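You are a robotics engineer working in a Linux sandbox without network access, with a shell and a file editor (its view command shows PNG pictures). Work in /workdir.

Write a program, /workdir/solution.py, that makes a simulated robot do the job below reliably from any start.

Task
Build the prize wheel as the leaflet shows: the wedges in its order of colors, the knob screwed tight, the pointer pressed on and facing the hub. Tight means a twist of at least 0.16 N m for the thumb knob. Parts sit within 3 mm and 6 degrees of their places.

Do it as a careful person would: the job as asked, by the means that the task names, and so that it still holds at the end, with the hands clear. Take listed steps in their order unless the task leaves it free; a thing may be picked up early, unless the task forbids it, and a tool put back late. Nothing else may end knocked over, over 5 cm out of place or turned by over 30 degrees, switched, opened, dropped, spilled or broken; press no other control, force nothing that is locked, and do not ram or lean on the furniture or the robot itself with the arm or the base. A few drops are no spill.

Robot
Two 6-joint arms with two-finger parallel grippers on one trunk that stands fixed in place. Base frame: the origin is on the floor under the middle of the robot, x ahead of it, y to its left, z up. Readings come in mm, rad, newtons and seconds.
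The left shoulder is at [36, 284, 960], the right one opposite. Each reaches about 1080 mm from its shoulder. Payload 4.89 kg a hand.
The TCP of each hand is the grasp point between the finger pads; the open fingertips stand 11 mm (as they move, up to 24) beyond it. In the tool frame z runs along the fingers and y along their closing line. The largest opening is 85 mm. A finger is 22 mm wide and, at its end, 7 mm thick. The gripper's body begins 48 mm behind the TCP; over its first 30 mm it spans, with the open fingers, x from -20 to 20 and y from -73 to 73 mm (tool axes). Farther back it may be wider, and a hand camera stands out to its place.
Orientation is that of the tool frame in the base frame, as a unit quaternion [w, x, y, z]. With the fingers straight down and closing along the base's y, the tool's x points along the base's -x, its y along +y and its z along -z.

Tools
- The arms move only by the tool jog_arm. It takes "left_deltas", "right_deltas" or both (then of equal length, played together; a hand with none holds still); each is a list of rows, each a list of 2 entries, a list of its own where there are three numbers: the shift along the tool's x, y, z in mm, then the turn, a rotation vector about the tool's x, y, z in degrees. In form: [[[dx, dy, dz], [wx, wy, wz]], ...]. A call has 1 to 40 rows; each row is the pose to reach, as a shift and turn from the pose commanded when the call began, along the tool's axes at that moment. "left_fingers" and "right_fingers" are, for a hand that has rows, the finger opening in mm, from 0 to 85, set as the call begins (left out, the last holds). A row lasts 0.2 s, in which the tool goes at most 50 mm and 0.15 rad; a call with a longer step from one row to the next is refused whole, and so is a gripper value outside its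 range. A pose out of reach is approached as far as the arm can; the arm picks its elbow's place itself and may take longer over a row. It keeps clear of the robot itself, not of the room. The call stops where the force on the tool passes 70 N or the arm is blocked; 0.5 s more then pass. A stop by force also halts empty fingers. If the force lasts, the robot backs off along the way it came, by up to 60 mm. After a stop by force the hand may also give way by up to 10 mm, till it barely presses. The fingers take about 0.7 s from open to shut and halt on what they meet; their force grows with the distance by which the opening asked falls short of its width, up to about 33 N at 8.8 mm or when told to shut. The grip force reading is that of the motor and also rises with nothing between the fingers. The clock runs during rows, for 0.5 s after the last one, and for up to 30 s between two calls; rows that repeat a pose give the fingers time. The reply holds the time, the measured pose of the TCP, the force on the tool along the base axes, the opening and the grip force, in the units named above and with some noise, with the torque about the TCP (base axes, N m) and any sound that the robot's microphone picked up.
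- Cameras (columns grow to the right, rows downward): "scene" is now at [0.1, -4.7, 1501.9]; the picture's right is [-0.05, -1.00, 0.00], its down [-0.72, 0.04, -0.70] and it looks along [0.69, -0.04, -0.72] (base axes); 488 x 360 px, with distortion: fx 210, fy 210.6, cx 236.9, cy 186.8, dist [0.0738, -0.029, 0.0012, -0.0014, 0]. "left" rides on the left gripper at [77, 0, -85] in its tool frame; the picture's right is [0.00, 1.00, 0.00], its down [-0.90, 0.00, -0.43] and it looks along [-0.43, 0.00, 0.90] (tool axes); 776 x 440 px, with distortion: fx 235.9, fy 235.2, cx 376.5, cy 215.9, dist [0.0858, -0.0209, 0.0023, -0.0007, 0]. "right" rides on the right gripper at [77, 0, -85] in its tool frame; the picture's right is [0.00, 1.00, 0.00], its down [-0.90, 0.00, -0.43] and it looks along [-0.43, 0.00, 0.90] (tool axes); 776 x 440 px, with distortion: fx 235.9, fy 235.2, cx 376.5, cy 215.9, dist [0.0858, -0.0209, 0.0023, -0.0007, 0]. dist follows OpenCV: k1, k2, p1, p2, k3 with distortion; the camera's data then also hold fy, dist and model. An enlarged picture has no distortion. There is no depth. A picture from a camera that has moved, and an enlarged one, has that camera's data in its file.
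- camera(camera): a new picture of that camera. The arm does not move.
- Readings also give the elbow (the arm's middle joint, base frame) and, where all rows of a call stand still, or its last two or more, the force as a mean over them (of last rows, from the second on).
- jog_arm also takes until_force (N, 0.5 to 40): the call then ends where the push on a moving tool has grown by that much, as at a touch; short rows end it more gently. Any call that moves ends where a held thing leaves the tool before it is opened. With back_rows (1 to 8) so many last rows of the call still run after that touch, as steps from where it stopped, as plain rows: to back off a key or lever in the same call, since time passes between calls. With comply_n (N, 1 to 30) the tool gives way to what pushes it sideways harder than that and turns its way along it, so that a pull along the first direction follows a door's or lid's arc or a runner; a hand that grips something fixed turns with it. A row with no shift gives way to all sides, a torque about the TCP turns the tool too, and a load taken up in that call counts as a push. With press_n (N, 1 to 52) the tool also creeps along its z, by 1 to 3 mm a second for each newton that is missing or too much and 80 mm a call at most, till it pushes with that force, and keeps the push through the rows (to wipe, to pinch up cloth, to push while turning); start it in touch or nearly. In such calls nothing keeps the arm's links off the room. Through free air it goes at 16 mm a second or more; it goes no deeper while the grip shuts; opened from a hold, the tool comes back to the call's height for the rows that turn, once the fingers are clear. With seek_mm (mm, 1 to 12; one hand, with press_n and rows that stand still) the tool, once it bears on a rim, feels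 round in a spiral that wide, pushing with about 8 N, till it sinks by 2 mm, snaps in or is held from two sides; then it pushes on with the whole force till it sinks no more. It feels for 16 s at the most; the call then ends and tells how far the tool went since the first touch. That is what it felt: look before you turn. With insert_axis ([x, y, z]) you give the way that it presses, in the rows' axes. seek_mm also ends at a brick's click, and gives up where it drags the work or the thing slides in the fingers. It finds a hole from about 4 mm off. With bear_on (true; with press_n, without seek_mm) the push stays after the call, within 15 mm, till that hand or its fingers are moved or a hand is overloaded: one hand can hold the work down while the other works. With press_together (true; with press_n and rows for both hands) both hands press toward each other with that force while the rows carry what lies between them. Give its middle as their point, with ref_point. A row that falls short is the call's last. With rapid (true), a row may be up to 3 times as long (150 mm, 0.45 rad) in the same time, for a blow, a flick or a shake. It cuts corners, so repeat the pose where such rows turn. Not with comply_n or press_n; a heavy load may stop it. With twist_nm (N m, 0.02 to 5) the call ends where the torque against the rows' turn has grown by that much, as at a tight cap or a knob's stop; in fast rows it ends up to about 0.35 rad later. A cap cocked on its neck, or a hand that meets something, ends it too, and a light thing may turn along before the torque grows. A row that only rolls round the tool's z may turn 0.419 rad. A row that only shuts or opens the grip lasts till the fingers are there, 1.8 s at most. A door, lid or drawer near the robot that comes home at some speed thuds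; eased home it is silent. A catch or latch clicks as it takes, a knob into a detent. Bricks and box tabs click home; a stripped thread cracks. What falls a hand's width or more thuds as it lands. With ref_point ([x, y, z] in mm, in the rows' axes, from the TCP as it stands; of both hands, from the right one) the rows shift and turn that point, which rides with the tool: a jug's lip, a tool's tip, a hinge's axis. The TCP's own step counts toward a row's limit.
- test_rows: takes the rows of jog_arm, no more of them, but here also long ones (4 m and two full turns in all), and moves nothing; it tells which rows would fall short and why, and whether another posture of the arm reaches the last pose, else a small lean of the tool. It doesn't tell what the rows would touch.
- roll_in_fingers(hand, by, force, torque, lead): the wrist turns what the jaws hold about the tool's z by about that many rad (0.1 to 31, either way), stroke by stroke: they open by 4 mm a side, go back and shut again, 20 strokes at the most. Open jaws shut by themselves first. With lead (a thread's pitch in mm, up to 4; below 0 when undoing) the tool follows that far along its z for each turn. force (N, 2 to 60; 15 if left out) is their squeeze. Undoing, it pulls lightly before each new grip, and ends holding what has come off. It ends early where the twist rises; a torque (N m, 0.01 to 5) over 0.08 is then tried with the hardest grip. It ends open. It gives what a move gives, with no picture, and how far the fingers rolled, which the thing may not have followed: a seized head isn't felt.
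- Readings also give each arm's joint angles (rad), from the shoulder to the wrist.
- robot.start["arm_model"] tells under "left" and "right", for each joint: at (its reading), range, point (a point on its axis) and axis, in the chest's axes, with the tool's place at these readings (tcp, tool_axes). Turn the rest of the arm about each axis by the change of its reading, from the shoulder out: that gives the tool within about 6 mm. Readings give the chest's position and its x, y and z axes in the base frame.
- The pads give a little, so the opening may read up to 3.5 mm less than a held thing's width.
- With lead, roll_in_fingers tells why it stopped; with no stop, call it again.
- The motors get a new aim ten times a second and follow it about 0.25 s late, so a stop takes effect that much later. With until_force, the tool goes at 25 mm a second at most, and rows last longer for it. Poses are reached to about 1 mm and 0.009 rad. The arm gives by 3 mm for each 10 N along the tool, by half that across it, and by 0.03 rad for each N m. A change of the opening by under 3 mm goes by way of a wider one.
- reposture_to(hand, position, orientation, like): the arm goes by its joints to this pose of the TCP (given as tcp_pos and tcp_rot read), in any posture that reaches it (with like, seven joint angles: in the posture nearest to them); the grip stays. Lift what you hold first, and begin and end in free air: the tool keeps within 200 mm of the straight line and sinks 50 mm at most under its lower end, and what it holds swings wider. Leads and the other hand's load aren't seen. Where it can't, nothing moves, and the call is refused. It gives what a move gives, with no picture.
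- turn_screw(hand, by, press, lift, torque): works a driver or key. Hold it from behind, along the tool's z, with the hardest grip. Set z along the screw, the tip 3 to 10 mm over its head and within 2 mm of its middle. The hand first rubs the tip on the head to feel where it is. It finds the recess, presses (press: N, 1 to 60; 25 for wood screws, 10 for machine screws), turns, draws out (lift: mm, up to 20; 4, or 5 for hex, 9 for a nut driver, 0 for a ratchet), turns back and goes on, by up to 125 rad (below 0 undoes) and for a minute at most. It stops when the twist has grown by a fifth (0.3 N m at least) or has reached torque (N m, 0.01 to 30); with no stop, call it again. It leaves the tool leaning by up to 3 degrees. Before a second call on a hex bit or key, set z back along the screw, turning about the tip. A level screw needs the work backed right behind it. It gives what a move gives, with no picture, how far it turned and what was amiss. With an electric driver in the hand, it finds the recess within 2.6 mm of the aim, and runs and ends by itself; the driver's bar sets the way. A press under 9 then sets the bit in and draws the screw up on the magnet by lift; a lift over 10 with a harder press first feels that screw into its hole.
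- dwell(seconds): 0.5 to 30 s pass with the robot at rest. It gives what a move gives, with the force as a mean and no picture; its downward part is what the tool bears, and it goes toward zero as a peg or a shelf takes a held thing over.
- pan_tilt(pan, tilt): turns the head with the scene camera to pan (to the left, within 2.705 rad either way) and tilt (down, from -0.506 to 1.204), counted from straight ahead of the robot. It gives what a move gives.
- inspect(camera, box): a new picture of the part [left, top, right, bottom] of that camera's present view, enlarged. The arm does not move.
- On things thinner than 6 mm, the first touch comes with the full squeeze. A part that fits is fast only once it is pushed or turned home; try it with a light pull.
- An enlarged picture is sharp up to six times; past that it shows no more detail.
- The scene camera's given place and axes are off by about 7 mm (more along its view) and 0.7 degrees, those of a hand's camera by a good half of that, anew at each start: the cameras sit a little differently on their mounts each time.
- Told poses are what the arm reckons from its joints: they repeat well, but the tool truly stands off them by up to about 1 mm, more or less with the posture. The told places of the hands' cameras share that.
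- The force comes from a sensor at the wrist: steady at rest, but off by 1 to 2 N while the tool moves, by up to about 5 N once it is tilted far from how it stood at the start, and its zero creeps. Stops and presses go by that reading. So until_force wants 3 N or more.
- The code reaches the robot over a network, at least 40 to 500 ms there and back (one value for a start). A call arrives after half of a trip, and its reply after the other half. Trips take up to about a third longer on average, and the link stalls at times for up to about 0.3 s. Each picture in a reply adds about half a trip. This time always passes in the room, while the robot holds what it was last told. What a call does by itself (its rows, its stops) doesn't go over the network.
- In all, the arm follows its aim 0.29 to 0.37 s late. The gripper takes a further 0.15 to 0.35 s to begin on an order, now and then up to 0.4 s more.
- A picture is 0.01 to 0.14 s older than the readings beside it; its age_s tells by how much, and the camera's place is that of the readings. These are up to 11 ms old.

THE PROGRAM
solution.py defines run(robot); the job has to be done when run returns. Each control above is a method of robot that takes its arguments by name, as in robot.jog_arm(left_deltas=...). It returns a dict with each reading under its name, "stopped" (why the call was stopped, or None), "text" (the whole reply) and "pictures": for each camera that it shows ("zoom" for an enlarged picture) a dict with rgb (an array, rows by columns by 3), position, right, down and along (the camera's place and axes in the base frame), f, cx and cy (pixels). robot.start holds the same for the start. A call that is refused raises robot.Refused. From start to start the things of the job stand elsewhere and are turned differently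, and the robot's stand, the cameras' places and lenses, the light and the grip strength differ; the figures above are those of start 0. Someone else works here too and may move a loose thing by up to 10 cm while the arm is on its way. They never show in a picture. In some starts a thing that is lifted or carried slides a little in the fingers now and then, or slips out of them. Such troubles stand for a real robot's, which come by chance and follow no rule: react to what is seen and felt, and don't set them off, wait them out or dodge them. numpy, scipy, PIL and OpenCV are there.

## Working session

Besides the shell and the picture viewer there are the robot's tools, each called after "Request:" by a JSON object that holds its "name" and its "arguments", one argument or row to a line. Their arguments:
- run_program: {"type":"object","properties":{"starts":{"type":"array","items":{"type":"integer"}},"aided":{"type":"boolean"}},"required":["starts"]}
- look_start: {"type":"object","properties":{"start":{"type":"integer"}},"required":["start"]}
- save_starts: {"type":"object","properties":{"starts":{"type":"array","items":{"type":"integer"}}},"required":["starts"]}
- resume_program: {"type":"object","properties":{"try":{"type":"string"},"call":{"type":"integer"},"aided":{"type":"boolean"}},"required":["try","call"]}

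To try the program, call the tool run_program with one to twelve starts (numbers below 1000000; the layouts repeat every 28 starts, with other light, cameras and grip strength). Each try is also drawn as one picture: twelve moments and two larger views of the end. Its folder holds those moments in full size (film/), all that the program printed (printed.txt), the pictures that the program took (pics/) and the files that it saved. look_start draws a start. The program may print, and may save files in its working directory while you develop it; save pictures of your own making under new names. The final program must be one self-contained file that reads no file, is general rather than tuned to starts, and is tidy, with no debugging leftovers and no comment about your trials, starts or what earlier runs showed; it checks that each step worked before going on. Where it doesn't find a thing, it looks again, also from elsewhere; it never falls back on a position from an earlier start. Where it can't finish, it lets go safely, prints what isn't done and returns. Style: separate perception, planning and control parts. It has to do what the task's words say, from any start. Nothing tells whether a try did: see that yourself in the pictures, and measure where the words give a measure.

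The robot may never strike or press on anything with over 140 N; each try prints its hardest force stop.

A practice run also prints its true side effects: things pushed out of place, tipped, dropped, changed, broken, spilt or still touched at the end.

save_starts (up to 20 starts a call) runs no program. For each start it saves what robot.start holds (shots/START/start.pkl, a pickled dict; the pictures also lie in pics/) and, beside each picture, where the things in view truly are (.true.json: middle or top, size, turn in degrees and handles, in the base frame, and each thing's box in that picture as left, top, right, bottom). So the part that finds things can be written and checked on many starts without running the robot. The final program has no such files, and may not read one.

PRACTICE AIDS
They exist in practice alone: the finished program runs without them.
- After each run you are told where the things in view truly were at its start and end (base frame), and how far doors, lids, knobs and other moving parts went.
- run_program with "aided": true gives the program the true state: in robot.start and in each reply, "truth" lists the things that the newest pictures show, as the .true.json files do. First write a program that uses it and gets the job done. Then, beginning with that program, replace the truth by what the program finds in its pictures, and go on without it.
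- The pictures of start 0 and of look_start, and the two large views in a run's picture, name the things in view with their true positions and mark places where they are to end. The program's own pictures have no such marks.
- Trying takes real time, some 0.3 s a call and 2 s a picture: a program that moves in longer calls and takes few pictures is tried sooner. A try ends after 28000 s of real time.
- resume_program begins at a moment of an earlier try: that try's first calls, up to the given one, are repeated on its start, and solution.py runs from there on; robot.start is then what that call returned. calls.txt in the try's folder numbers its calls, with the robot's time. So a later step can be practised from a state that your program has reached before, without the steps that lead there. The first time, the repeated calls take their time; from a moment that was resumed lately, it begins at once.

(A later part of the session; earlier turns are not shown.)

View /workdir/pics/a.png

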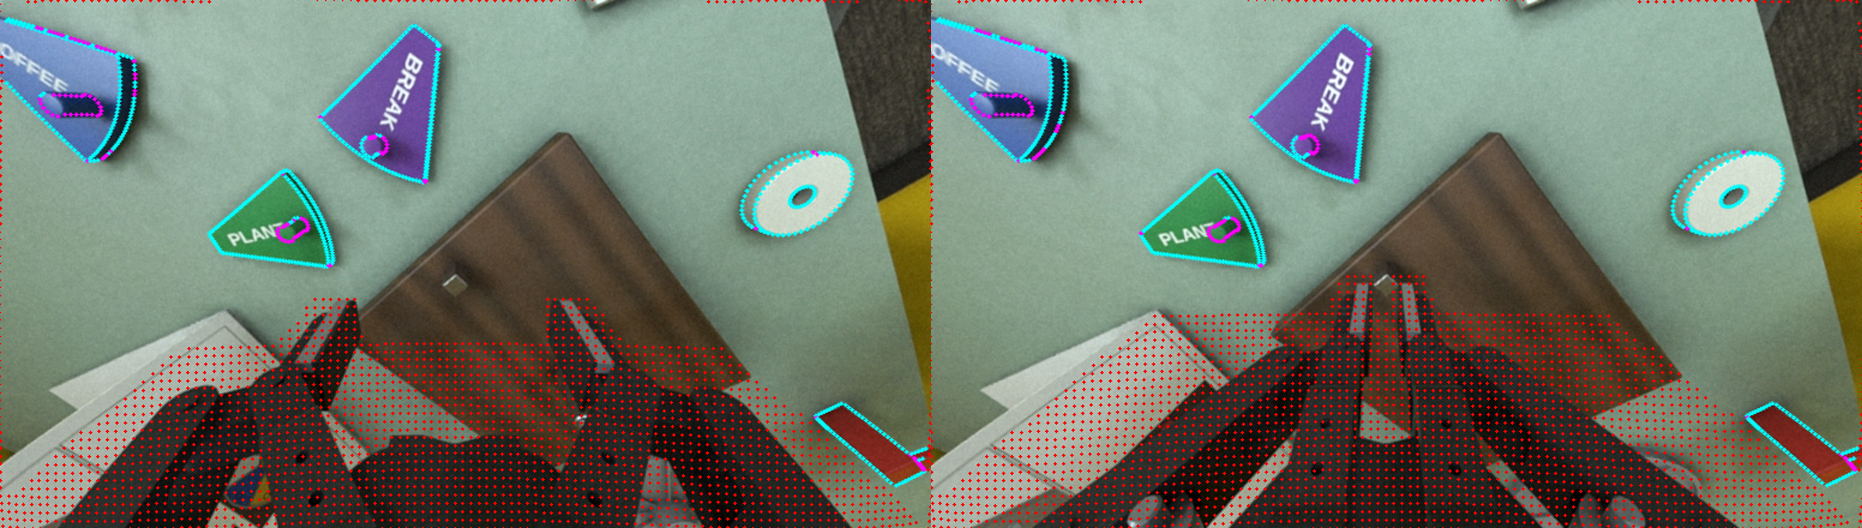

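```bash
cd /workdir && ls . src dev runs && cat src/10_geometry.py src/20_kit.py
```

```text
.:
dev
mont.py
pics
reach.py
runs
shots
solution.py
src
start0
truth.py

dev:
base.py
e1.py
e2.py
e2b.py
e3.py
e4.py
m0.py
m1.py
m2.py
m3.py
rows.pkl
t1.py
t2.py
t3.py
t4.py
util.py

runs:
002_start1
003_start0
006_start0
007_start0
008_start0
008_start14
008_start18
008_start20
008_start28
008_start3
009_start0

src:
10_geometry.py
20_kit.py
30_view.py
40_find.py
import itertools
from dataclasses import dataclass

import cv2
import numpy as np
from numpy.linalg import inv, norm
from scipy.optimize import least_squares, linear_sum_assignment
from scipy.spatial.transform import Rotation

# ======================================================================
# Geometry. Poses are 4 x 4 matrices; lengths are in mm, angles in degrees.
# ======================================================================

UP = np.array([0.0, 0.0, 1.0])


def pose(position=(0, 0, 0), rotation=np.eye(3)):
    matrix = np.eye(4)
    matrix[:3, :3], matrix[:3, 3] = rotation, position
    return matrix


def shift(x=0.0, y=0.0, z=0.0):
    return pose((x, y, z))


def turn(x=0.0, y=0.0, z=0.0):
    return pose(rotation=Rotation.from_rotvec([x, y, z], degrees=True).as_matrix())


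def motion(step):
    """The pose for six numbers: a shift and a rotation vector."""
    return shift(*step[:3]) @ turn(*step[3:])


def step_of(matrix):
    return np.r_[matrix[:3, 3], Rotation.from_matrix(matrix[:3, :3]).as_rotvec(degrees=True)]


def upright(x, y, z, yaw=0.0):
    return shift(x, y, z) @ turn(z=yaw)


def apply(matrix, points):
    return np.asarray(points, float) @ matrix[:3, :3].T + matrix[:3, 3]


def bearing(vector):
    return np.degrees(np.arctan2(vector[1], vector[0]))


def direction(angle):
    return np.stack([np.cos(np.radians(angle)), np.sin(np.radians(angle))], axis=-1)


def yaw_of(matrix):
    return bearing(matrix[:2, 0])


def tilt_of(matrix):
    return np.degrees(np.arccos(np.clip(matrix[2, 2], -1, 1)))


def wrap(angle, period=360.0):
    return (angle + period / 2) % period - period / 2


def apart(first, second):
    """Level distance between two poses."""
    return norm(first[:2, 3] - second[:2, 3])


def unit(vectors):
    return vectors / np.maximum(norm(vectors, axis=-1, keepdims=True), 1e-9)


def at_height(points, z):
    return np.c_[points, np.full(len(points), float(z))]


def circle(radius, corners=48):
    return radius * direction(np.arange(corners) * 360 / corners)


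def rectangle(length, width):
    return np.array([[1, 1], [-1, 1], [-1, -1], [1, -1]]) * [length / 2, width / 2]


class Shape:
    """Points on the edges of a thing, and convex solids that may hide them.

    An edge row holds a point, the tangent, the normals of the two faces that meet
    there, the radius of the rounding and a weight. A solid is a list of planes.
    """

    def __init__(self, edges=np.zeros((0, 14)), solids=()):
        self.edges, self.solids = edges, list(solids)

    def __add__(self, other):
        return Shape(np.vstack([self.edges, other.edges]), self.solids + other.solids)

    @property
    def points(self):
        return self.edges[:, :3]

    def moved(self, matrix, weight=1.0):
        edges = self.edges.copy()
        edges[:, :12] = (edges[:, :12].reshape(-1, 3) @ matrix[:3, :3].T).reshape(-1, 12)
        edges[:, :3] += matrix[:3, 3]
        edges[:, 13] *= weight
        return Shape(edges, [planes @ inv(matrix) for planes in self.solids])

    def seen_from(self, eye, screens=()):
        """Points, tangents and weights of the edges that show from the eye."""
        point, tangent, face_a, face_b = (self.edges[:, k:k + 3] for k in (0, 3, 6, 9))
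        rounding, weight = self.edges[:, 12], self.edges[:, 13]
        ray = eye - point
        front_a, front_b = (face_a * ray).sum(1) > 0, (face_b * ray).sum(1) > 0
        outline = front_a ^ front_b
        keep = outline | (front_a & front_b & (rounding == 0))
        outward = unit(np.cross(tangent, ray))
        outward *= np.sign((outward * (face_a + face_b)).sum(1))[:, None]
        point = point + rounding[:, None] * (outward - face_a - face_b)
        index = np.flatnonzero(keep)
        for planes in [*self.solids, *screens]:
            index = index[~crosses(self.points[index], eye, planes)]
        return point[index], tangent[index], (weight * np.where(outline, 1.0, 0.6))[index]


def crosses(points, eye, planes):
    """Which of the sight lines from the points to the eye pass through a convex solid."""
    outside = points @ planes[:, :3].T + planes[:, 3] + 0.05
    rate = (eye - points) @ planes[:, :3].T
    rate[np.abs(rate) < 1e-9] = 1e-9
    at = -outside / rate
    enter = np.where(rate < 0, at, 0.0).max(1, initial=0.0)
    leave = np.where(rate > 0, at, 1.0).min(1, initial=1.0)
    return enter < leave


def sides(polygon):
    """Starts, spans and outward normals of the sides of an anticlockwise polygon."""
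    span = np.roll(polygon, -1, axis=0) - polygon
    return polygon, span, unit(span[:, ::-1] * [1, -1])


def loop(polygon, z, facing=1, rounding=0.0, weight=1.0, spacing=2.5):
    """The level edge between a polygon's walls and its top (facing 1) or its foot (-1)."""
    rows = []
    for start, span, normal in zip(*sides(polygon)):
        count = max(1, round(norm(span) / spacing))
        for share in (np.arange(count) + 0.5) / count:
            rows.append([*(start + share * span), z, *unit(span), 0, *normal, 0,
                         0, 0, facing, rounding, weight])
    return Shape(np.array(rows))


def solid(polygon, low, high):
    start, _, normal = sides(polygon)
    walls = np.c_[at_height(normal, 0), -(normal * start).sum(1)]
    return Shape(solids=[np.vstack([walls, [0, 0, 1, -high], [0, 0, -1, low]])])


def prism(polygon, low, high, rounding=0.0, foot=0.4, spacing=2.5):
    """An upright prism; foot weighs its lower edges, which shadows blur."""
    _, _, normals = sides(polygon)
    corners = [[*corner, z, *UP, *before, 0, *after, 0, max(rounding, 1e-3), foot]
               for corner, before, after in zip(polygon, np.roll(normals, 1, axis=0), normals)
               for z in np.arange(low + 2, high - 1, spacing)]
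    return (loop(polygon, high, 1, rounding, 1.0, spacing)
            + loop(polygon, low, -1, rounding, foot, spacing)
            + Shape(np.array(corners).reshape(-1, 14)) + solid(polygon, low, high))


# ======================================================================
# The kit. A part's origin lies on its underside, below the place where it is gripped.
# ======================================================================

TABLE_Z = 740.0
BOARD_TOP, AXLE_SHOULDER, AXLE_TOP = 20.0, 64.5, 75.7
POST_X, POST_TOP = 124.0, 40.0
POCKET_FLOOR, RIB_TOP, PEG_CIRCLE = 6.0, 10.0, 83.0
SECTOR = 45.0
THREAD_PITCH = 1.25

TABLE_COLOUR = (170, 195, 175)
WEDGE_COLOURS = {
    "red": (205, 55, 50), "orange": (235, 125, 40), "yellow": (240, 205, 50),
    "green": (45, 150, 70), "blue": (40, 90, 190), "purple": (125, 60, 175),
    "white": (235, 235, 230), "black": (45, 45, 48),
}


@dataclass(eq=False)
class Kind:
    """What is known of one sort of part."""
    shape: Shape
    plan: Shape             # level edges by which it is searched for
    footprint: np.ndarray
    period: float           # the turn after which it looks the same; 0 if round
    faces: tuple = ()       # patches of points that show its colour
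    width: float = 0.0      # between the fingers
    tip_height: float = 0.0  # of the fingertips when it is gripped
    entry: float = 0.0      # how far it slides from first touch to its seat

    @property
    def height(self):
        return self.shape.points[:, 2].max()

    @property
    def radius(self):
        return norm(self.footprint, axis=1).max()

    @property
    def corners(self):
        return np.vstack([at_height(self.footprint, z) for z in (0, self.height)])


def hole(radius, z, weight=1.0):
    return loop(circle(radius, 24)[::-1], z, weight=weight)


def make_stand():
    board = rectangle(250, 210) + [20, 0]
    axle = (loop(circle(3, 24), AXLE_TOP) + loop(circle(6, 24), AXLE_SHOULDER - 0.9)
            + solid(circle(4, 12), AXLE_SHOULDER, AXLE_TOP - 1)
            + solid(circle(6, 12), BOARD_TOP, AXLE_SHOULDER - 1))
    post = rectangle(11.3, 11.3) + [POST_X, 0]
    shape = (prism(board, 0, BOARD_TOP, rounding=2.5, spacing=6) + axle
             + loop(post, POST_TOP, spacing=1.5) + solid(post, BOARD_TOP, POST_TOP))
    return Kind(shape, loop(board, BOARD_TOP - 1), board, 360)


def make_collar():
    rim = circle(25)
    shape = prism(rim, 0.8, 9.2) + hole(6.35, 9.2)
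    return Kind(shape, loop(rim, 9.2) + hole(6.5, 9.2), circle(25, 16), 0,
                (at_height(circle(16), 10),), width=50, tip_height=1.5, entry=AXLE_TOP - BOARD_TOP)


def make_disc():
    rib = loop(rectangle(66, 2.9) + [58, 0], RIB_TOP, spacing=4)
    rib.edges = rib.edges[np.abs(rib.edges[:, 3]) > 0.5]
    plan = loop(circle(100, 96), RIB_TOP, spacing=9) + loop(circle(95, 96)[::-1], RIB_TOP, spacing=9)
    for k in range(8):
        plan += rib.moved(turn(z=SECTOR * (k + 0.5)))
    hub = loop(circle(20), 27) + solid(circle(20, 24), POCKET_FLOOR, 27) + hole(6.2, 28, 0.5)
    return Kind(plan + hub + solid(circle(100, 32), 0, RIB_TOP), plan, circle(100, 24), SECTOR,
                width=40, tip_height=13, entry=AXLE_TOP - BOARD_TOP - 10)


def make_wedge():
    arc = 94.4 * direction(np.linspace(-21.2, 21.2, 9))
    plate = np.vstack([[[22.7, 7.1], [22.7, -7.1]], arc]) - [PEG_CIRCLE, 0]
    shape = prism(plate, 0, 8, spacing=2) + prism(circle(5.4, 16), 8, 26, rounding=1, foot=0.1)
    blank = np.vstack([r * direction(np.array([-17, -13, 13, 17])) for r in range(56, 91, 5)])
    peg = np.vstack([at_height(circle(1.5, 6), z) for z in (12, 14, 16)])
    return Kind(shape, loop(plate, 8), plate, 360, (at_height(blank - [PEG_CIRCLE, 0], 8), peg),
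                width=12, tip_height=10, entry=RIB_TOP - POCKET_FLOOR)


def make_cover():
    shape = prism(circle(29), 0, 16.3) + loop(circle(27.3), 18, weight=0.5) + hole(6.33, 18)
    return Kind(shape, loop(circle(28.5), 17.5) + hole(6.33, 17.5), circle(29, 16), 0,
                (at_height(circle(18), 18),), width=58, tip_height=4, entry=AXLE_TOP - 45)


def make_knob():
    angles = np.arange(64) * 360 / 64
    lobes = direction(angles) * (15.9 + 0.8 * np.cos(np.radians(8 * angles)))[:, None]
    shape = (loop(lobes, 25.6, 1, 1.0) + loop(lobes, 12, -1, 1.0, 0.6)
             + solid(circle(15, 16), 12, 25))
    return Kind(shape, loop(lobes, 22), circle(17, 16), SECTOR, (at_height(circle(8), 26),),
                width=32, tip_height=11, entry=AXLE_TOP - AXLE_SHOULDER)


def make_pointer():
    nose = np.array([[-12, 10.7], [-45.7, 0], [-12, -10.7]])
    outline = np.vstack([nose, [[12, -12], [12, 12]]])
    beak = prism(nose, 46.7, 51.7, foot=1.0)
    beak.edges = beak.edges[beak.edges[:, 0] < -12.5]
    shape = prism(rectangle(24, 24), 0, 52, rounding=1.5, foot=0.8) + beak
    return Kind(shape, loop(outline, 51.5), outline, 360, (at_height(circle(7), 52),),
                width=24, tip_height=30, entry=POST_TOP - BOARD_TOP)


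STAND, COLLAR, DISC, WEDGE = make_stand(), make_collar(), make_disc(), make_wedge()
COVER, KNOB, POINTER = make_cover(), make_knob(), make_pointer()

# Where the parts belong, in the stand's frame.
SEATS = {COLLAR: shift(z=BOARD_TOP), DISC: shift(z=BOARD_TOP + 10), COVER: shift(z=45),
         KNOB: shift(z=AXLE_SHOULDER), POINTER: shift(POST_X, 0, BOARD_TOP)}


@dataclass(eq=False)
class Part:
    name: str
    kind: Kind
    colour: tuple = None
    place: np.ndarray = None
    fitted: bool = False
```

```bash
cd /workdir && cat src/30_view.py src/40_find.py && cat dev/util.py dev/base.py truth.py dev/t1.py
```

```text
# ======================================================================
# Perception
# ======================================================================

PIXEL_CENTRE = 0.5


def sample(image, pixels):
    """Bilinear samples of an image at a two-dimensional array of pixels."""
    return cv2.remap(image, pixels.astype(np.float32), None, cv2.INTER_LINEAR,
                     borderMode=cv2.BORDER_REPLICATE)


def gradients(image, blur):
    smooth = cv2.GaussianBlur(image, (0, 0), blur)
    return (cv2.Sobel(smooth, cv2.CV_32F, 1, 0, scale=1 / 8),
            cv2.Sobel(smooth, cv2.CV_32F, 0, 1, scale=1 / 8))


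def told_pose(picture):
    axes = np.column_stack([picture[key] for key in ("right", "down", "along")])
    return pose(picture["position"], Rotation.from_matrix(axes).as_matrix())


class Lens:
    """Maps points in a camera's own frame to pixels."""

    def __init__(self, picture):
        self.focal = np.array([picture["f"], picture.get("fy", picture["f"])])
        self.centre = np.array([picture["cx"], picture["cy"]]) - PIXEL_CENTRE
        self.dist = picture.get("dist", np.zeros(5))
        self.size = np.array(picture["rgb"].shape[1::-1])

    def project(self, points):
        flat = points[..., :2] / np.maximum(points[..., 2:], 1e-3)
        x, y = np.moveaxis(flat, -1, 0)
        k1, k2, p1, p2, k3 = self.dist
        r2 = np.minimum(x * x + y * y, 1.1 * norm(self.size / 2 / self.focal) ** 2)
        radial = 1 + r2 * (k1 + r2 * (k2 + r2 * k3))
        u, v = np.clip(x, -3, 3), np.clip(y, -3, 3)
        bent = np.stack([x * radial + 2 * p1 * u * v + p2 * (r2 + 2 * u * u),
                         y * radial + 2 * p2 * u * v + p1 * (r2 + 2 * v * v)], axis=-1)
        return bent * self.focal + self.centre

    def covers(self, pixels, margin=2):
        return ((pixels > margin) & (pixels < self.size - 1 - margin)).all(axis=-1)


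class View:
    """A picture with its camera. mount corrects the told pose; screens block the view."""

    def __init__(self, picture, mount=np.eye(4), screens=()):
        self.lens, self.told = Lens(picture), told_pose(picture)
        self.mount, self.screens = mount, list(screens)
        self.image = np.asarray(picture["rgb"], np.float32)
        self.slopes = gradients(self.image, 0.8)
        self.grain = max(float(np.median(norm(self.slopes[0], axis=2))), 0.3)

    @property
    def pose(self):
        return self.told @ self.mount

    def project(self, points, mount=None):
        camera = self.pose if mount is None else self.told @ mount
        return self.lens.project(apply(inv(camera), points))

    def shows(self, points):
        shown = self.lens.covers(self.project(points))
        for planes in self.screens:
            shown &= ~crosses(points, self.pose[:3, 3], planes)
        return shown

    def colours(self, points):
        """The colours at those of the points that show."""
        return sample(self.image, self.project(points)[None])[0][self.shows(points)]


@dataclass
class Matches:
    """Edge points of a shape, paired with edges in a picture."""
    view: View
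    points: np.ndarray
    pixels: np.ndarray
    normals: np.ndarray
    weights: np.ndarray
    found: np.ndarray
    px_per_mm: float

    def misses(self, place, mount=None):
        pixels = self.view.project(apply(place, self.points), mount)
        return ((pixels - self.pixels) * self.normals).sum(1)

    def residuals(self, place, scale, mount=None):
        """Misses in pixels, with those far beyond the scale flattened."""
        miss = self.misses(place, mount) / scale
        return self.found * np.sign(miss) * scale * np.sqrt(self.weights * np.log1p(miss ** 2))

    def support(self, place):
        """The share of the shape's edges that the picture confirms."""
        near = np.abs(self.misses(place)) < max(1.0, 0.5 * self.px_per_mm)
        return (self.weights * (near & self.found)).sum() / max(self.weights.sum(), 12.0)


def match_edges(view, shape, place, reach):
    """Pairs each visible edge point with a strong edge within about reach mm of it."""
    eye = apply(inv(place), view.pose[:3, 3])
    points, tangents, weights = shape.seen_from(eye, [planes @ place for planes in view.screens])
    pixels = view.project(apply(place, points))
    inside = view.lens.covers(pixels, 4)
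    points, tangents, weights, pixels = (a[inside] for a in (points, tangents, weights, pixels))
    along = unit(view.project(apply(place, points + 0.1 * tangents)) - pixels)
    normals = along[:, ::-1] * [1, -1]
    px_per_mm = view.lens.focal[0] / norm(eye)
    if len(points) == 0:
        return Matches(view, points, pixels, normals, weights, np.zeros(0, bool), px_per_mm)

    span = max(reach * px_per_mm, 2.0)
    offsets = np.arange(-np.ceil(span) - 0.5, np.ceil(span) + 0.6, 0.5)
    line = pixels[:, None] + offsets[:, None] * normals[:, None]
    slope_x, slope_y = (sum(sample(slope, line + k * along[:, None]) for k in (-1.5, 0, 1.5)) / 3
                        for slope in view.slopes)
    across, lengthwise = (norm(slope_x * way[:, None, :1] + slope_y * way[:, None, 1:], axis=2)
                          for way in (normals, along))
    before, middle, after = across[:, :-2], across[:, 1:-1], across[:, 2:]
    peak = ((middle >= before) & (middle > after) & (middle > 2.5 * view.grain)
            & (middle > 2 * lengthwise[:, 1:-1]))
    merit = peak * middle ** 0.7 * np.exp(-1.2 * (offsets[1:-1] / span) ** 2)
    best = np.arange(len(points)), merit.argmax(1)
    bend = np.minimum(before[best] - 2 * middle[best] + after[best], -1e-6)
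    offset = offsets[1:-1][best[1]] + np.clip(0.25 * (before[best] - after[best]) / bend, -0.5, 0.5)
    return Matches(view, points, pixels + offset[:, None] * normals, normals, weights,
                   merit[best] > 0, px_per_mm)


LYING = np.array([30, 30, 0, 0, 0, 30.0])


def fit(views, shape, guess, spread=LYING, reaches=(3, 2, 1.2, 0.7)):
    """Refines a pose on the edges in the views. Gives the pose and its support.

    spread tells how far the guess may be off, along and about the shape's own axes.
    """
    spread = np.asarray(spread, float)
    free = spread > 0

    def place_for(values):
        step = np.zeros(6)
        step[free] = values
        return guess @ motion(step)

    def residuals(values, pairings, reach):
        place = place_for(values)
        return np.concatenate([m.residuals(place, max(0.5, 0.3 * reach * m.px_per_mm))
                               for m in pairings] + [2 * values / spread[free]])

    values = np.zeros(free.sum())
    for reach in reaches:
        pairings = [match_edges(view, shape, place_for(values), reach) for view in views]
        values = least_squares(residuals, values, args=(pairings, reach), max_nfev=8).x
    place = place_for(values)
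    return place, np.mean([match_edges(view, shape, place, 0.7).support(place) for view in views])


def edge_field(view, centre, half, z, cell):
    """The view laid onto a level plane, as edge directions of about unit strength.

    The angles are doubled, so that it doesn't matter which side of an edge is brighter.
    """
    steps = np.arange(-half, half + cell, cell)
    grid = np.stack(np.meshgrid(centre[0] + steps, centre[1] + steps, [z]), axis=-1)[:, :, 0]
    pixels = view.project(grid)
    px_per_cell = cell * view.lens.focal[0] / norm([*centre, z] - view.pose[:3, 3])
    flat = sample(cv2.GaussianBlur(view.image, (0, 0), max(0.3, 0.4 * px_per_cell)), pixels)
    dx, dy = gradients(flat, 0.8)
    xx, yy, xy = (dx * dx).sum(2), (dy * dy).sum(2), (dx * dy).sum(2)
    floor = (1.5 + 0.02 * cv2.blur(flat.mean(2), (15, 15))) ** 2
    field = np.dstack([xx - yy, 2 * xy]) * (view.lens.covers(pixels) / (xx + yy + floor))[..., None]
    return grid, cv2.GaussianBlur(field.astype(np.float32), (0, 0), 0.6)


def outline_hits(view, kind, centre, reach, z, yaws, count):
    """The poses within reach of the centre at which a kind's plan best matches the view."""
    cell = float(np.clip(kind.radius / 40, 1.0, 1.6 if kind is DISC else 3.0))
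    size = int(kind.radius / cell) + 2
    grid, field = edge_field(view, centre, reach + size * cell, z + kind.plan.points[0, 2], cell)
    best = best_yaw = -1.0
    for yaw in yaws:
        edges = kind.plan.moved(turn(z=yaw)).edges
        column, row = np.round(edges[:, :2].T / cell).astype(int) + size
        pattern = np.zeros((2 * size + 1, 2 * size + 1, 2), np.float32)
        np.add.at(pattern, (row, column), direction(2 * bearing(edges[:, 6:8].T)) / len(edges))
        score = cv2.matchTemplate(field, pattern, cv2.TM_CCORR)
        best_yaw, best = np.where(score > best, yaw, best_yaw), np.maximum(score, best)
    hits = []
    while len(hits) < count and best.max() > 0.2:
        row, column = np.unravel_index(best.argmax(), best.shape)
        place = upright(*grid[row + size, column + size, :2], z, best_yaw[row, column])
        hits.append((place, float(best[row, column])))
        cv2.circle(best, (int(column), int(row)), max(size // 2, 8), -1.0, -1)
    return hits


@dataclass
class Sighting:
    place: np.ndarray
    support: float
    view: View
    clarity: float = 1.0

    @property
    def merit(self):
        return self.support * self.clarity


def search(view, kind, centre, reach, z=TABLE_Z, count=3, spread=LYING):
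    """Sightings of a kind of part near a place, the best first."""
    step = np.clip(240 / kind.radius, 2, 9)
    yaws = np.arange(0, max(kind.period, 1), step)
    hits = outline_hits(view, kind, centre, reach, z, yaws, count)
    if kind is STAND:
        half_turn = upright(2 * kind.footprint[:, 0].mean(), 0, 0, 180)
        hits += [(place @ half_turn, clarity) for place, clarity in hits]
    found = [Sighting(*fit([view], kind.shape, place, spread), view, clarity)
             for place, clarity in hits]
    return sorted(found, key=lambda sighting: -sighting.merit)


import json,glob,cv2,numpy as np,sys
sys.path.insert(0,'/workdir')
from mont import mont
from truth import truth
def load(f):
    f=f[:-4] if f.endswith('.png') else f
    d=json.load(open(f+'.json')); d['rgb']=cv2.imread(f+'.png')[:,:,::-1].copy()
    for k in ('position','right','down','along'): d[k]=np.array(d[k])
    return d
def src(*pre):
    return ''.join(open(f).read() for f in sorted(glob.glob('/workdir/src/*.py')) if not pre or f.split('/')[-1][:2] in pre)
def overlay(G,view,shape,place,img=None,s=2):
    if img is None: img=cv2.resize(view.image[:,:,::-1].astype(np.uint8),None,fx=s,fy=s,interpolation=cv2.INTER_CUBIC)
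    m=G['match_edges'](view,shape,place,0.7)
    if len(m.points):
        px=view.project(G['apply'](place,m.points)); ok=m.found&(np.abs(m.misses(place))<max(1,.5*m.px_per_mm))
        for p,o in zip(px,ok): cv2.circle(img,tuple(np.round(((p+.5)*s-.5)*8).astype(int).tolist()),10,(255,255,0) if o else (255,0,255),-1,cv2.LINE_AA,3)
    return img
import numpy as np, cv2, pickle, time
from scipy.spatial.transform import Rotation as Rot
def pose(p=(0,0,0),R=None):
    T=np.eye(4); T[:3,3]=p
    if R is not None: T[:3,:3]=R
    return T
def rz(d): return Rot.from_euler('z',d,degrees=True).as_matrix()
def ry(d): return Rot.from_euler('y',d,degrees=True).as_matrix()
def rx(d): return Rot.from_euler('x',d,degrees=True).as_matrix()
DOWN=np.diag([-1.,1,-1])
def tool(p,heading=0,lean=0): return pose(p,rz(heading)@ry(-lean)@DOWN)
inv=np.linalg.inv
class Arm:
    def __init__(s,robot,side):
        s.robot=robot; s.side=side; s.r=robot.start
    def get(s,k): return s.r[f'{s.side}_{k}']
    @property
    def T(s):
        q=s.get('tcp_rot'); return pose(s.get('tcp_pos'),Rot.from_quat([*q[1:],q[0]]).as_matrix())
    def jog(s,rows,fingers=None,**kw):
        a={f'{s.side}_deltas':rows}
        if fingers is not None: a[f'{s.side}_fingers']=float(fingers)
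        s.r=s.robot.jog_arm(**a,**kw)

        return s.r
    def move(s,T,step=40,turn=0.13,fingers=None,hold=0,**kw):
        D=inv(s.T)@T; v=Rot.from_matrix(D[:3,:3]).as_rotvec()
        n=max(1,int(np.ceil(max(np.linalg.norm(D[:3,3])/step,np.linalg.norm(v)/turn))))
        n=min(n,40-hold)
        rows=[[(D[:3,3]*k/n).tolist(),(np.degrees(v)*k/n).tolist()] for k in range(1,n+1)]
        return s.jog(rows+rows[-1:]*hold,fingers,**kw)
    def grip(s,w): return s.jog([[[0,0,0],[0,0,0]]],w)
    def show(s,tag=''):
        extra=[l[:70] for l in s.r['text'].split('\n') if not l.startswith(('left','right','chest','head','time'))]
        print(tag,'t',s.r['time'],s.get('tcp_pos'),s.get('tcp_rot'),'F',s.get('wrist_force'),'M',s.get('wrist_torque'),'gap',s.get('finger_gap'),s.get('grasp_force'),extra)
    def cam(s):
        C=pose([77,0,-85],np.array([[0,1,0],[-.9029,0,-.4299],[-.4299,0,.9029]]).T)
        return s.T@C
    def zoom(s,p,rad):
        P=s.robot.start['pictures'].get(s.side) or dict(f=235.9,cx=376.5,cy=215.9)
        q=(inv(s.cam())@[*p,1])[:3]; x,y=q[:2]/q[2]; k=1+.08*(x*x+y*y)
        u,v=P['cx']+P['f']*x*k,P['cy']+P['f']*y*k; h=P['f']*rad/q[2]
        return s.robot.inspect(camera=s.side,box=[int(max(0,u-h)),int(max(0,v-h)),int(min(776,u+h)),int(min(440,v+h))])
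def things(r): return {t['name']:t for t in (r['truth']['things'] if isinstance(r['truth'],dict) else r['truth'])}
import json,glob
def truth(s):
    T={}
    for c in ('scene','left','right'):
        for t in json.load(open(f'/workdir/shots/{s}/pics/000_{c}.true.json'))['things']:
            T[t['name']]=t
    return T
from util import *
import time,pickle
exec(src('10','20','30','40'))
np.set_printoptions(precision=2,suppress=True,linewidth=160)
K={'stand':(STAND,-20),'collar':(COLLAR,0),'disc':(DISC,0),'wedge':(WEDGE,24.5),'cover':(COVER,0),'knob':(KNOB,0),'pointer':(POINTER,17)}
def tplace(t): return upright(*t['centre'][:2],740,t['yaw'])@shift(K[t['name'].split()[1]][1])
if __name__=='__main__':
  for s in (14,18,20,3):
    V=[View(load(f)) for f in sorted(glob.glob(f'/workdir/runs/008_start{s}/pics/*zoom.png'))[:3]]
    T=truth(s)
    for k,(kind,_) in K.items():
        t0=time.time(); out=[]
        for v,y in zip(V,(440,0,-440)):
            for g in search(v,kind,(830,y),330,count=12 if k=='wedge' else 1 if k in('stand','disc') else 4,spread=[30,30,5,0,0,30]):
                n,t=min(T.items(),key=lambda a:apart(tplace(a[1]),g.place)); d=apart(tplace(t),g.place)
                ok=k in n and d<35 and (kind.period!=360 or abs(wrap(yaw_of(g.place)-t['yaw']))<10)
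                out.append((round(g.support,2),ok,n.split()[k!='wedge'] if d<60 else '-'))
        out.sort(reverse=True)
        print(s,k,'%.1fs'%(time.time()-t0),'TRUE',' '.join('%.2f'%o[0] for o in out if o[1]),len({o[2] for o in out if o[1]}),'| FALSE',' '.join('%.2f:%s'%(o[0],o[2]) for o in [o for o in out if not o[1]][:3]))
```

View /workdir/start0/pics/000_scene.png

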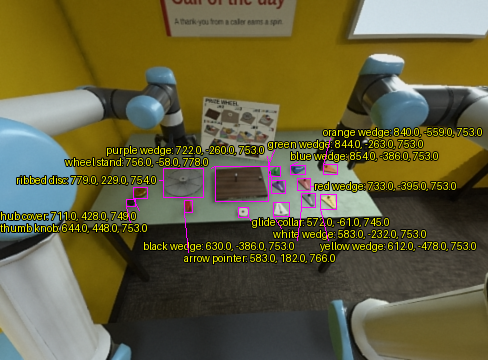

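```bash
cd /workdir && ls runs/003_start0/pics runs/008_start14/pics runs/006_start0/pics | head -150; cat dev/e3.py | head -120; cat reach.py
```

```text
runs/003_start0/pics:
000_left.json
000_left.png
000_right.json
000_right.png
000_scene.json
000_scene.png
001_zoom.json
001_zoom.png
002_zoom.json
002_zoom.png
003_zoom.json
003_zoom.png
004_zoom.json
004_zoom.png
005_zoom.json
005_zoom.png
006_zoom.json
006_zoom.png
007_zoom.json
007_zoom.png
008_zoom.json
008_zoom.png
009_zoom.json
009_zoom.png
010_zoom.json
010_zoom.png
011_zoom.json
011_zoom.png
012_zoom.json
012_zoom.png
013_left.json
013_left.png

runs/006_start0/pics:
000_left.json
000_left.png
000_right.json
000_right.png
000_scene.json
000_scene.png
002_zoom.json
002_zoom.png
005_zoom.json
005_zoom.png
007_zoom.json
007_zoom.png
010_zoom.json
010_zoom.png
012_zoom.json
012_zoom.png
015_zoom.json
015_zoom.png
017_zoom.json
017_zoom.png
020_zoom.json
020_zoom.png
022_zoom.json
022_zoom.png
025_zoom.json
025_zoom.png
028_zoom.json
028_zoom.png
030_zoom.json
030_zoom.png
033_zoom.json
033_zoom.png
035_zoom.json
035_zoom.png
038_zoom.json
038_zoom.png
040_zoom.json
040_zoom.png
043_zoom.json
043_zoom.png
045_zoom.json
045_zoom.png
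048_zoom.json
048_zoom.png
051_zoom.json
051_zoom.png
054_zoom.json
054_zoom.png
056_zoom.json
056_zoom.png
059_zoom.json
059_zoom.png
061_zoom.json
061_zoom.png
064_zoom.json
064_zoom.png
066_zoom.json
066_zoom.png
068_zoom.json
068_zoom.png
071_zoom.json
071_zoom.png
074_zoom.json
074_zoom.png
077_zoom.json
077_zoom.png
079_zoom.json
079_zoom.png
082_zoom.json
082_zoom.png
084_zoom.json
084_zoom.png
087_zoom.json
087_zoom.png
089_zoom.json
089_zoom.png
091_zoom.json
091_zoom.png
094_zoom.json
094_zoom.png
095_left.json
095_left.png
097_left.json
097_left.png
099_left.json
099_left.png
101_left.json
101_left.png
104_left.json
104_left.png
107_zoom.json
107_zoom.png
110_zoom.json
110_zoom.png
112_zoom.json
112_zoom.png
115_zoom.json
115_zoom.png
117_zoom.json
117_zoom.png
119_zoom.json
119_zoom.png
122_zoom.json
122_zoom.png
124_zoom.json
124_zoom.png
126_zoom.json
126_zoom.png

runs/008_start14/pics:
000_left.json
000_left.png
000_right.json
000_right.png
000_scene.json
def stats(robot):
    L=Arm(robot,'left'); C=L.T
    def mv(d,w=(0,0,0),n=1,hold=0,**k):
        nonlocal C
        rows=[[(np.array(d)*i/n).tolist(),(np.array(w)*i/n).tolist()] for i in range(1,n+1)]
        t=L.r['time']; L.jog(rows+rows[-1:]*hold,**k); C=C@pose(d,Rot.from_rotvec(w,degrees=True).as_matrix())
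        E=inv(C)@L.T; print(d,w,n,hold,k,'dt %.1f'%(L.r['time']-t),'err',E[:3,3].round(1),Rot.from_matrix(E[:3,:3]).as_rotvec(degrees=True).round(1))
    for d in (40,-40,40,-40,10,-10,10,10,3,-3,3,3,1,-1,1,1,.3,.3,-.3,-.3,0,0): mv((d,0,0))
    for d in (40,-40): mv((d,0,0),hold=4)
    for d in (20,-20,20,-20): mv((0,0,d),n=10)
    for d in (20,-20,20,-20): mv((0,0,d),until_force=8)
    for d in (.3,.3,-.3,-.3): mv((0,0,0),(d,0,0))
    for d in (90,-90): mv((0,0,0),(0,0,d),n=4)
    for d in (1,-1): mv((0,200*d,0),(0,0,0),n=2,rapid=True)
    for d in (1,-1): mv((0,0,20*d),(0,0,90*d),n=4,rapid=True)
    for x in (900,940,960,970,980,990):
        D=inv(L.T)@tool([x,420,900]); print(x,robot.test_rows(left_deltas=[[D[:3,3].tolist(),[0,0,0]]]))
def survey(robot):
    L,R=Arm(robot,'left'),Arm(robot,'right'); T=things(robot.start)
    L.move(tool([450,450,1150])); R.move(tool([450,-450,1150]))
    P=robot.start['pictures']['scene']
    def zoom(pts):
        q=(np.array(pts)-P['position'])@np.column_stack([P['right'],P['down'],P['along']]); u=q[:,:2]/q[:,2:]; u=u*(1+.06*(u**2).sum(1,keepdims=True))*P['f']+[P['cx'],P['cy']]
        robot.inspect(camera='scene',box=[*u.min(0).astype(int).tolist(),*u.max(0).astype(int).tolist()])
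    for y in (440,0,-440): zoom([[x,y+d,740] for x in (500,1170) for d in (-270,270)])
    c=np.array(T['wheel stand']['centre'])
    zoom([[c[0]+dx,c[1]+d,z] for dx,z in ((150,740),(400,1040)) for d in (-280,280)])
    print(T.get('leaflet'))
def run(robot):
    t=time.time(); c=things(robot.start)['wheel stand']['centre']
    (assemble if abs(robot.start['left_tcp_pos'][0]-642.2)<.3 else stats if c[0]==756 else survey)(robot)
    print('wall',t%10000,time.time()%10000)
from truth import *
import numpy as np
def need(p,z,side,lim=808):
    b=np.array([60,420*side]); r=np.sqrt(np.sum((np.array(p)-b)**2)-134**2)
    for t in range(0,70):
        a=np.radians(t)
        h=r-242*np.sin(a)-100*np.cos(a); v=z+242*np.cos(a)-100*np.sin(a)-960
        if np.hypot(h,v)<lim: return t
    return 99
for s in list(range(28))+[28,37,39,45,1017]:
    T=truth(s); st=T['wheel stand']; y=np.radians(st['yaw']); u=np.array([np.cos(y),np.sin(y)]); c=np.array(st['centre'][:2])
    ax=c-20*u; po=c+105*u
    w=[]
    for n,t in T.items():
        if 'wedge' in n:
            y=np.radians(t['yaw']); w.append(need(np.array(t['centre'][:2])+20*np.array([np.cos(y),np.sin(y)]),770,-1))
    print(s,c,st['yaw'],'axle L/R',need(ax,835,1),need(ax,835,-1),'post',need(po,830,1),need(po,830,-1),'wedges',sorted(w)[-4:],'others L',[need(T[n]['centre'][:2],770,1) for n in ('glide collar','ribbed disc','hub cover','thumb knob','arrow pointer')])
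```

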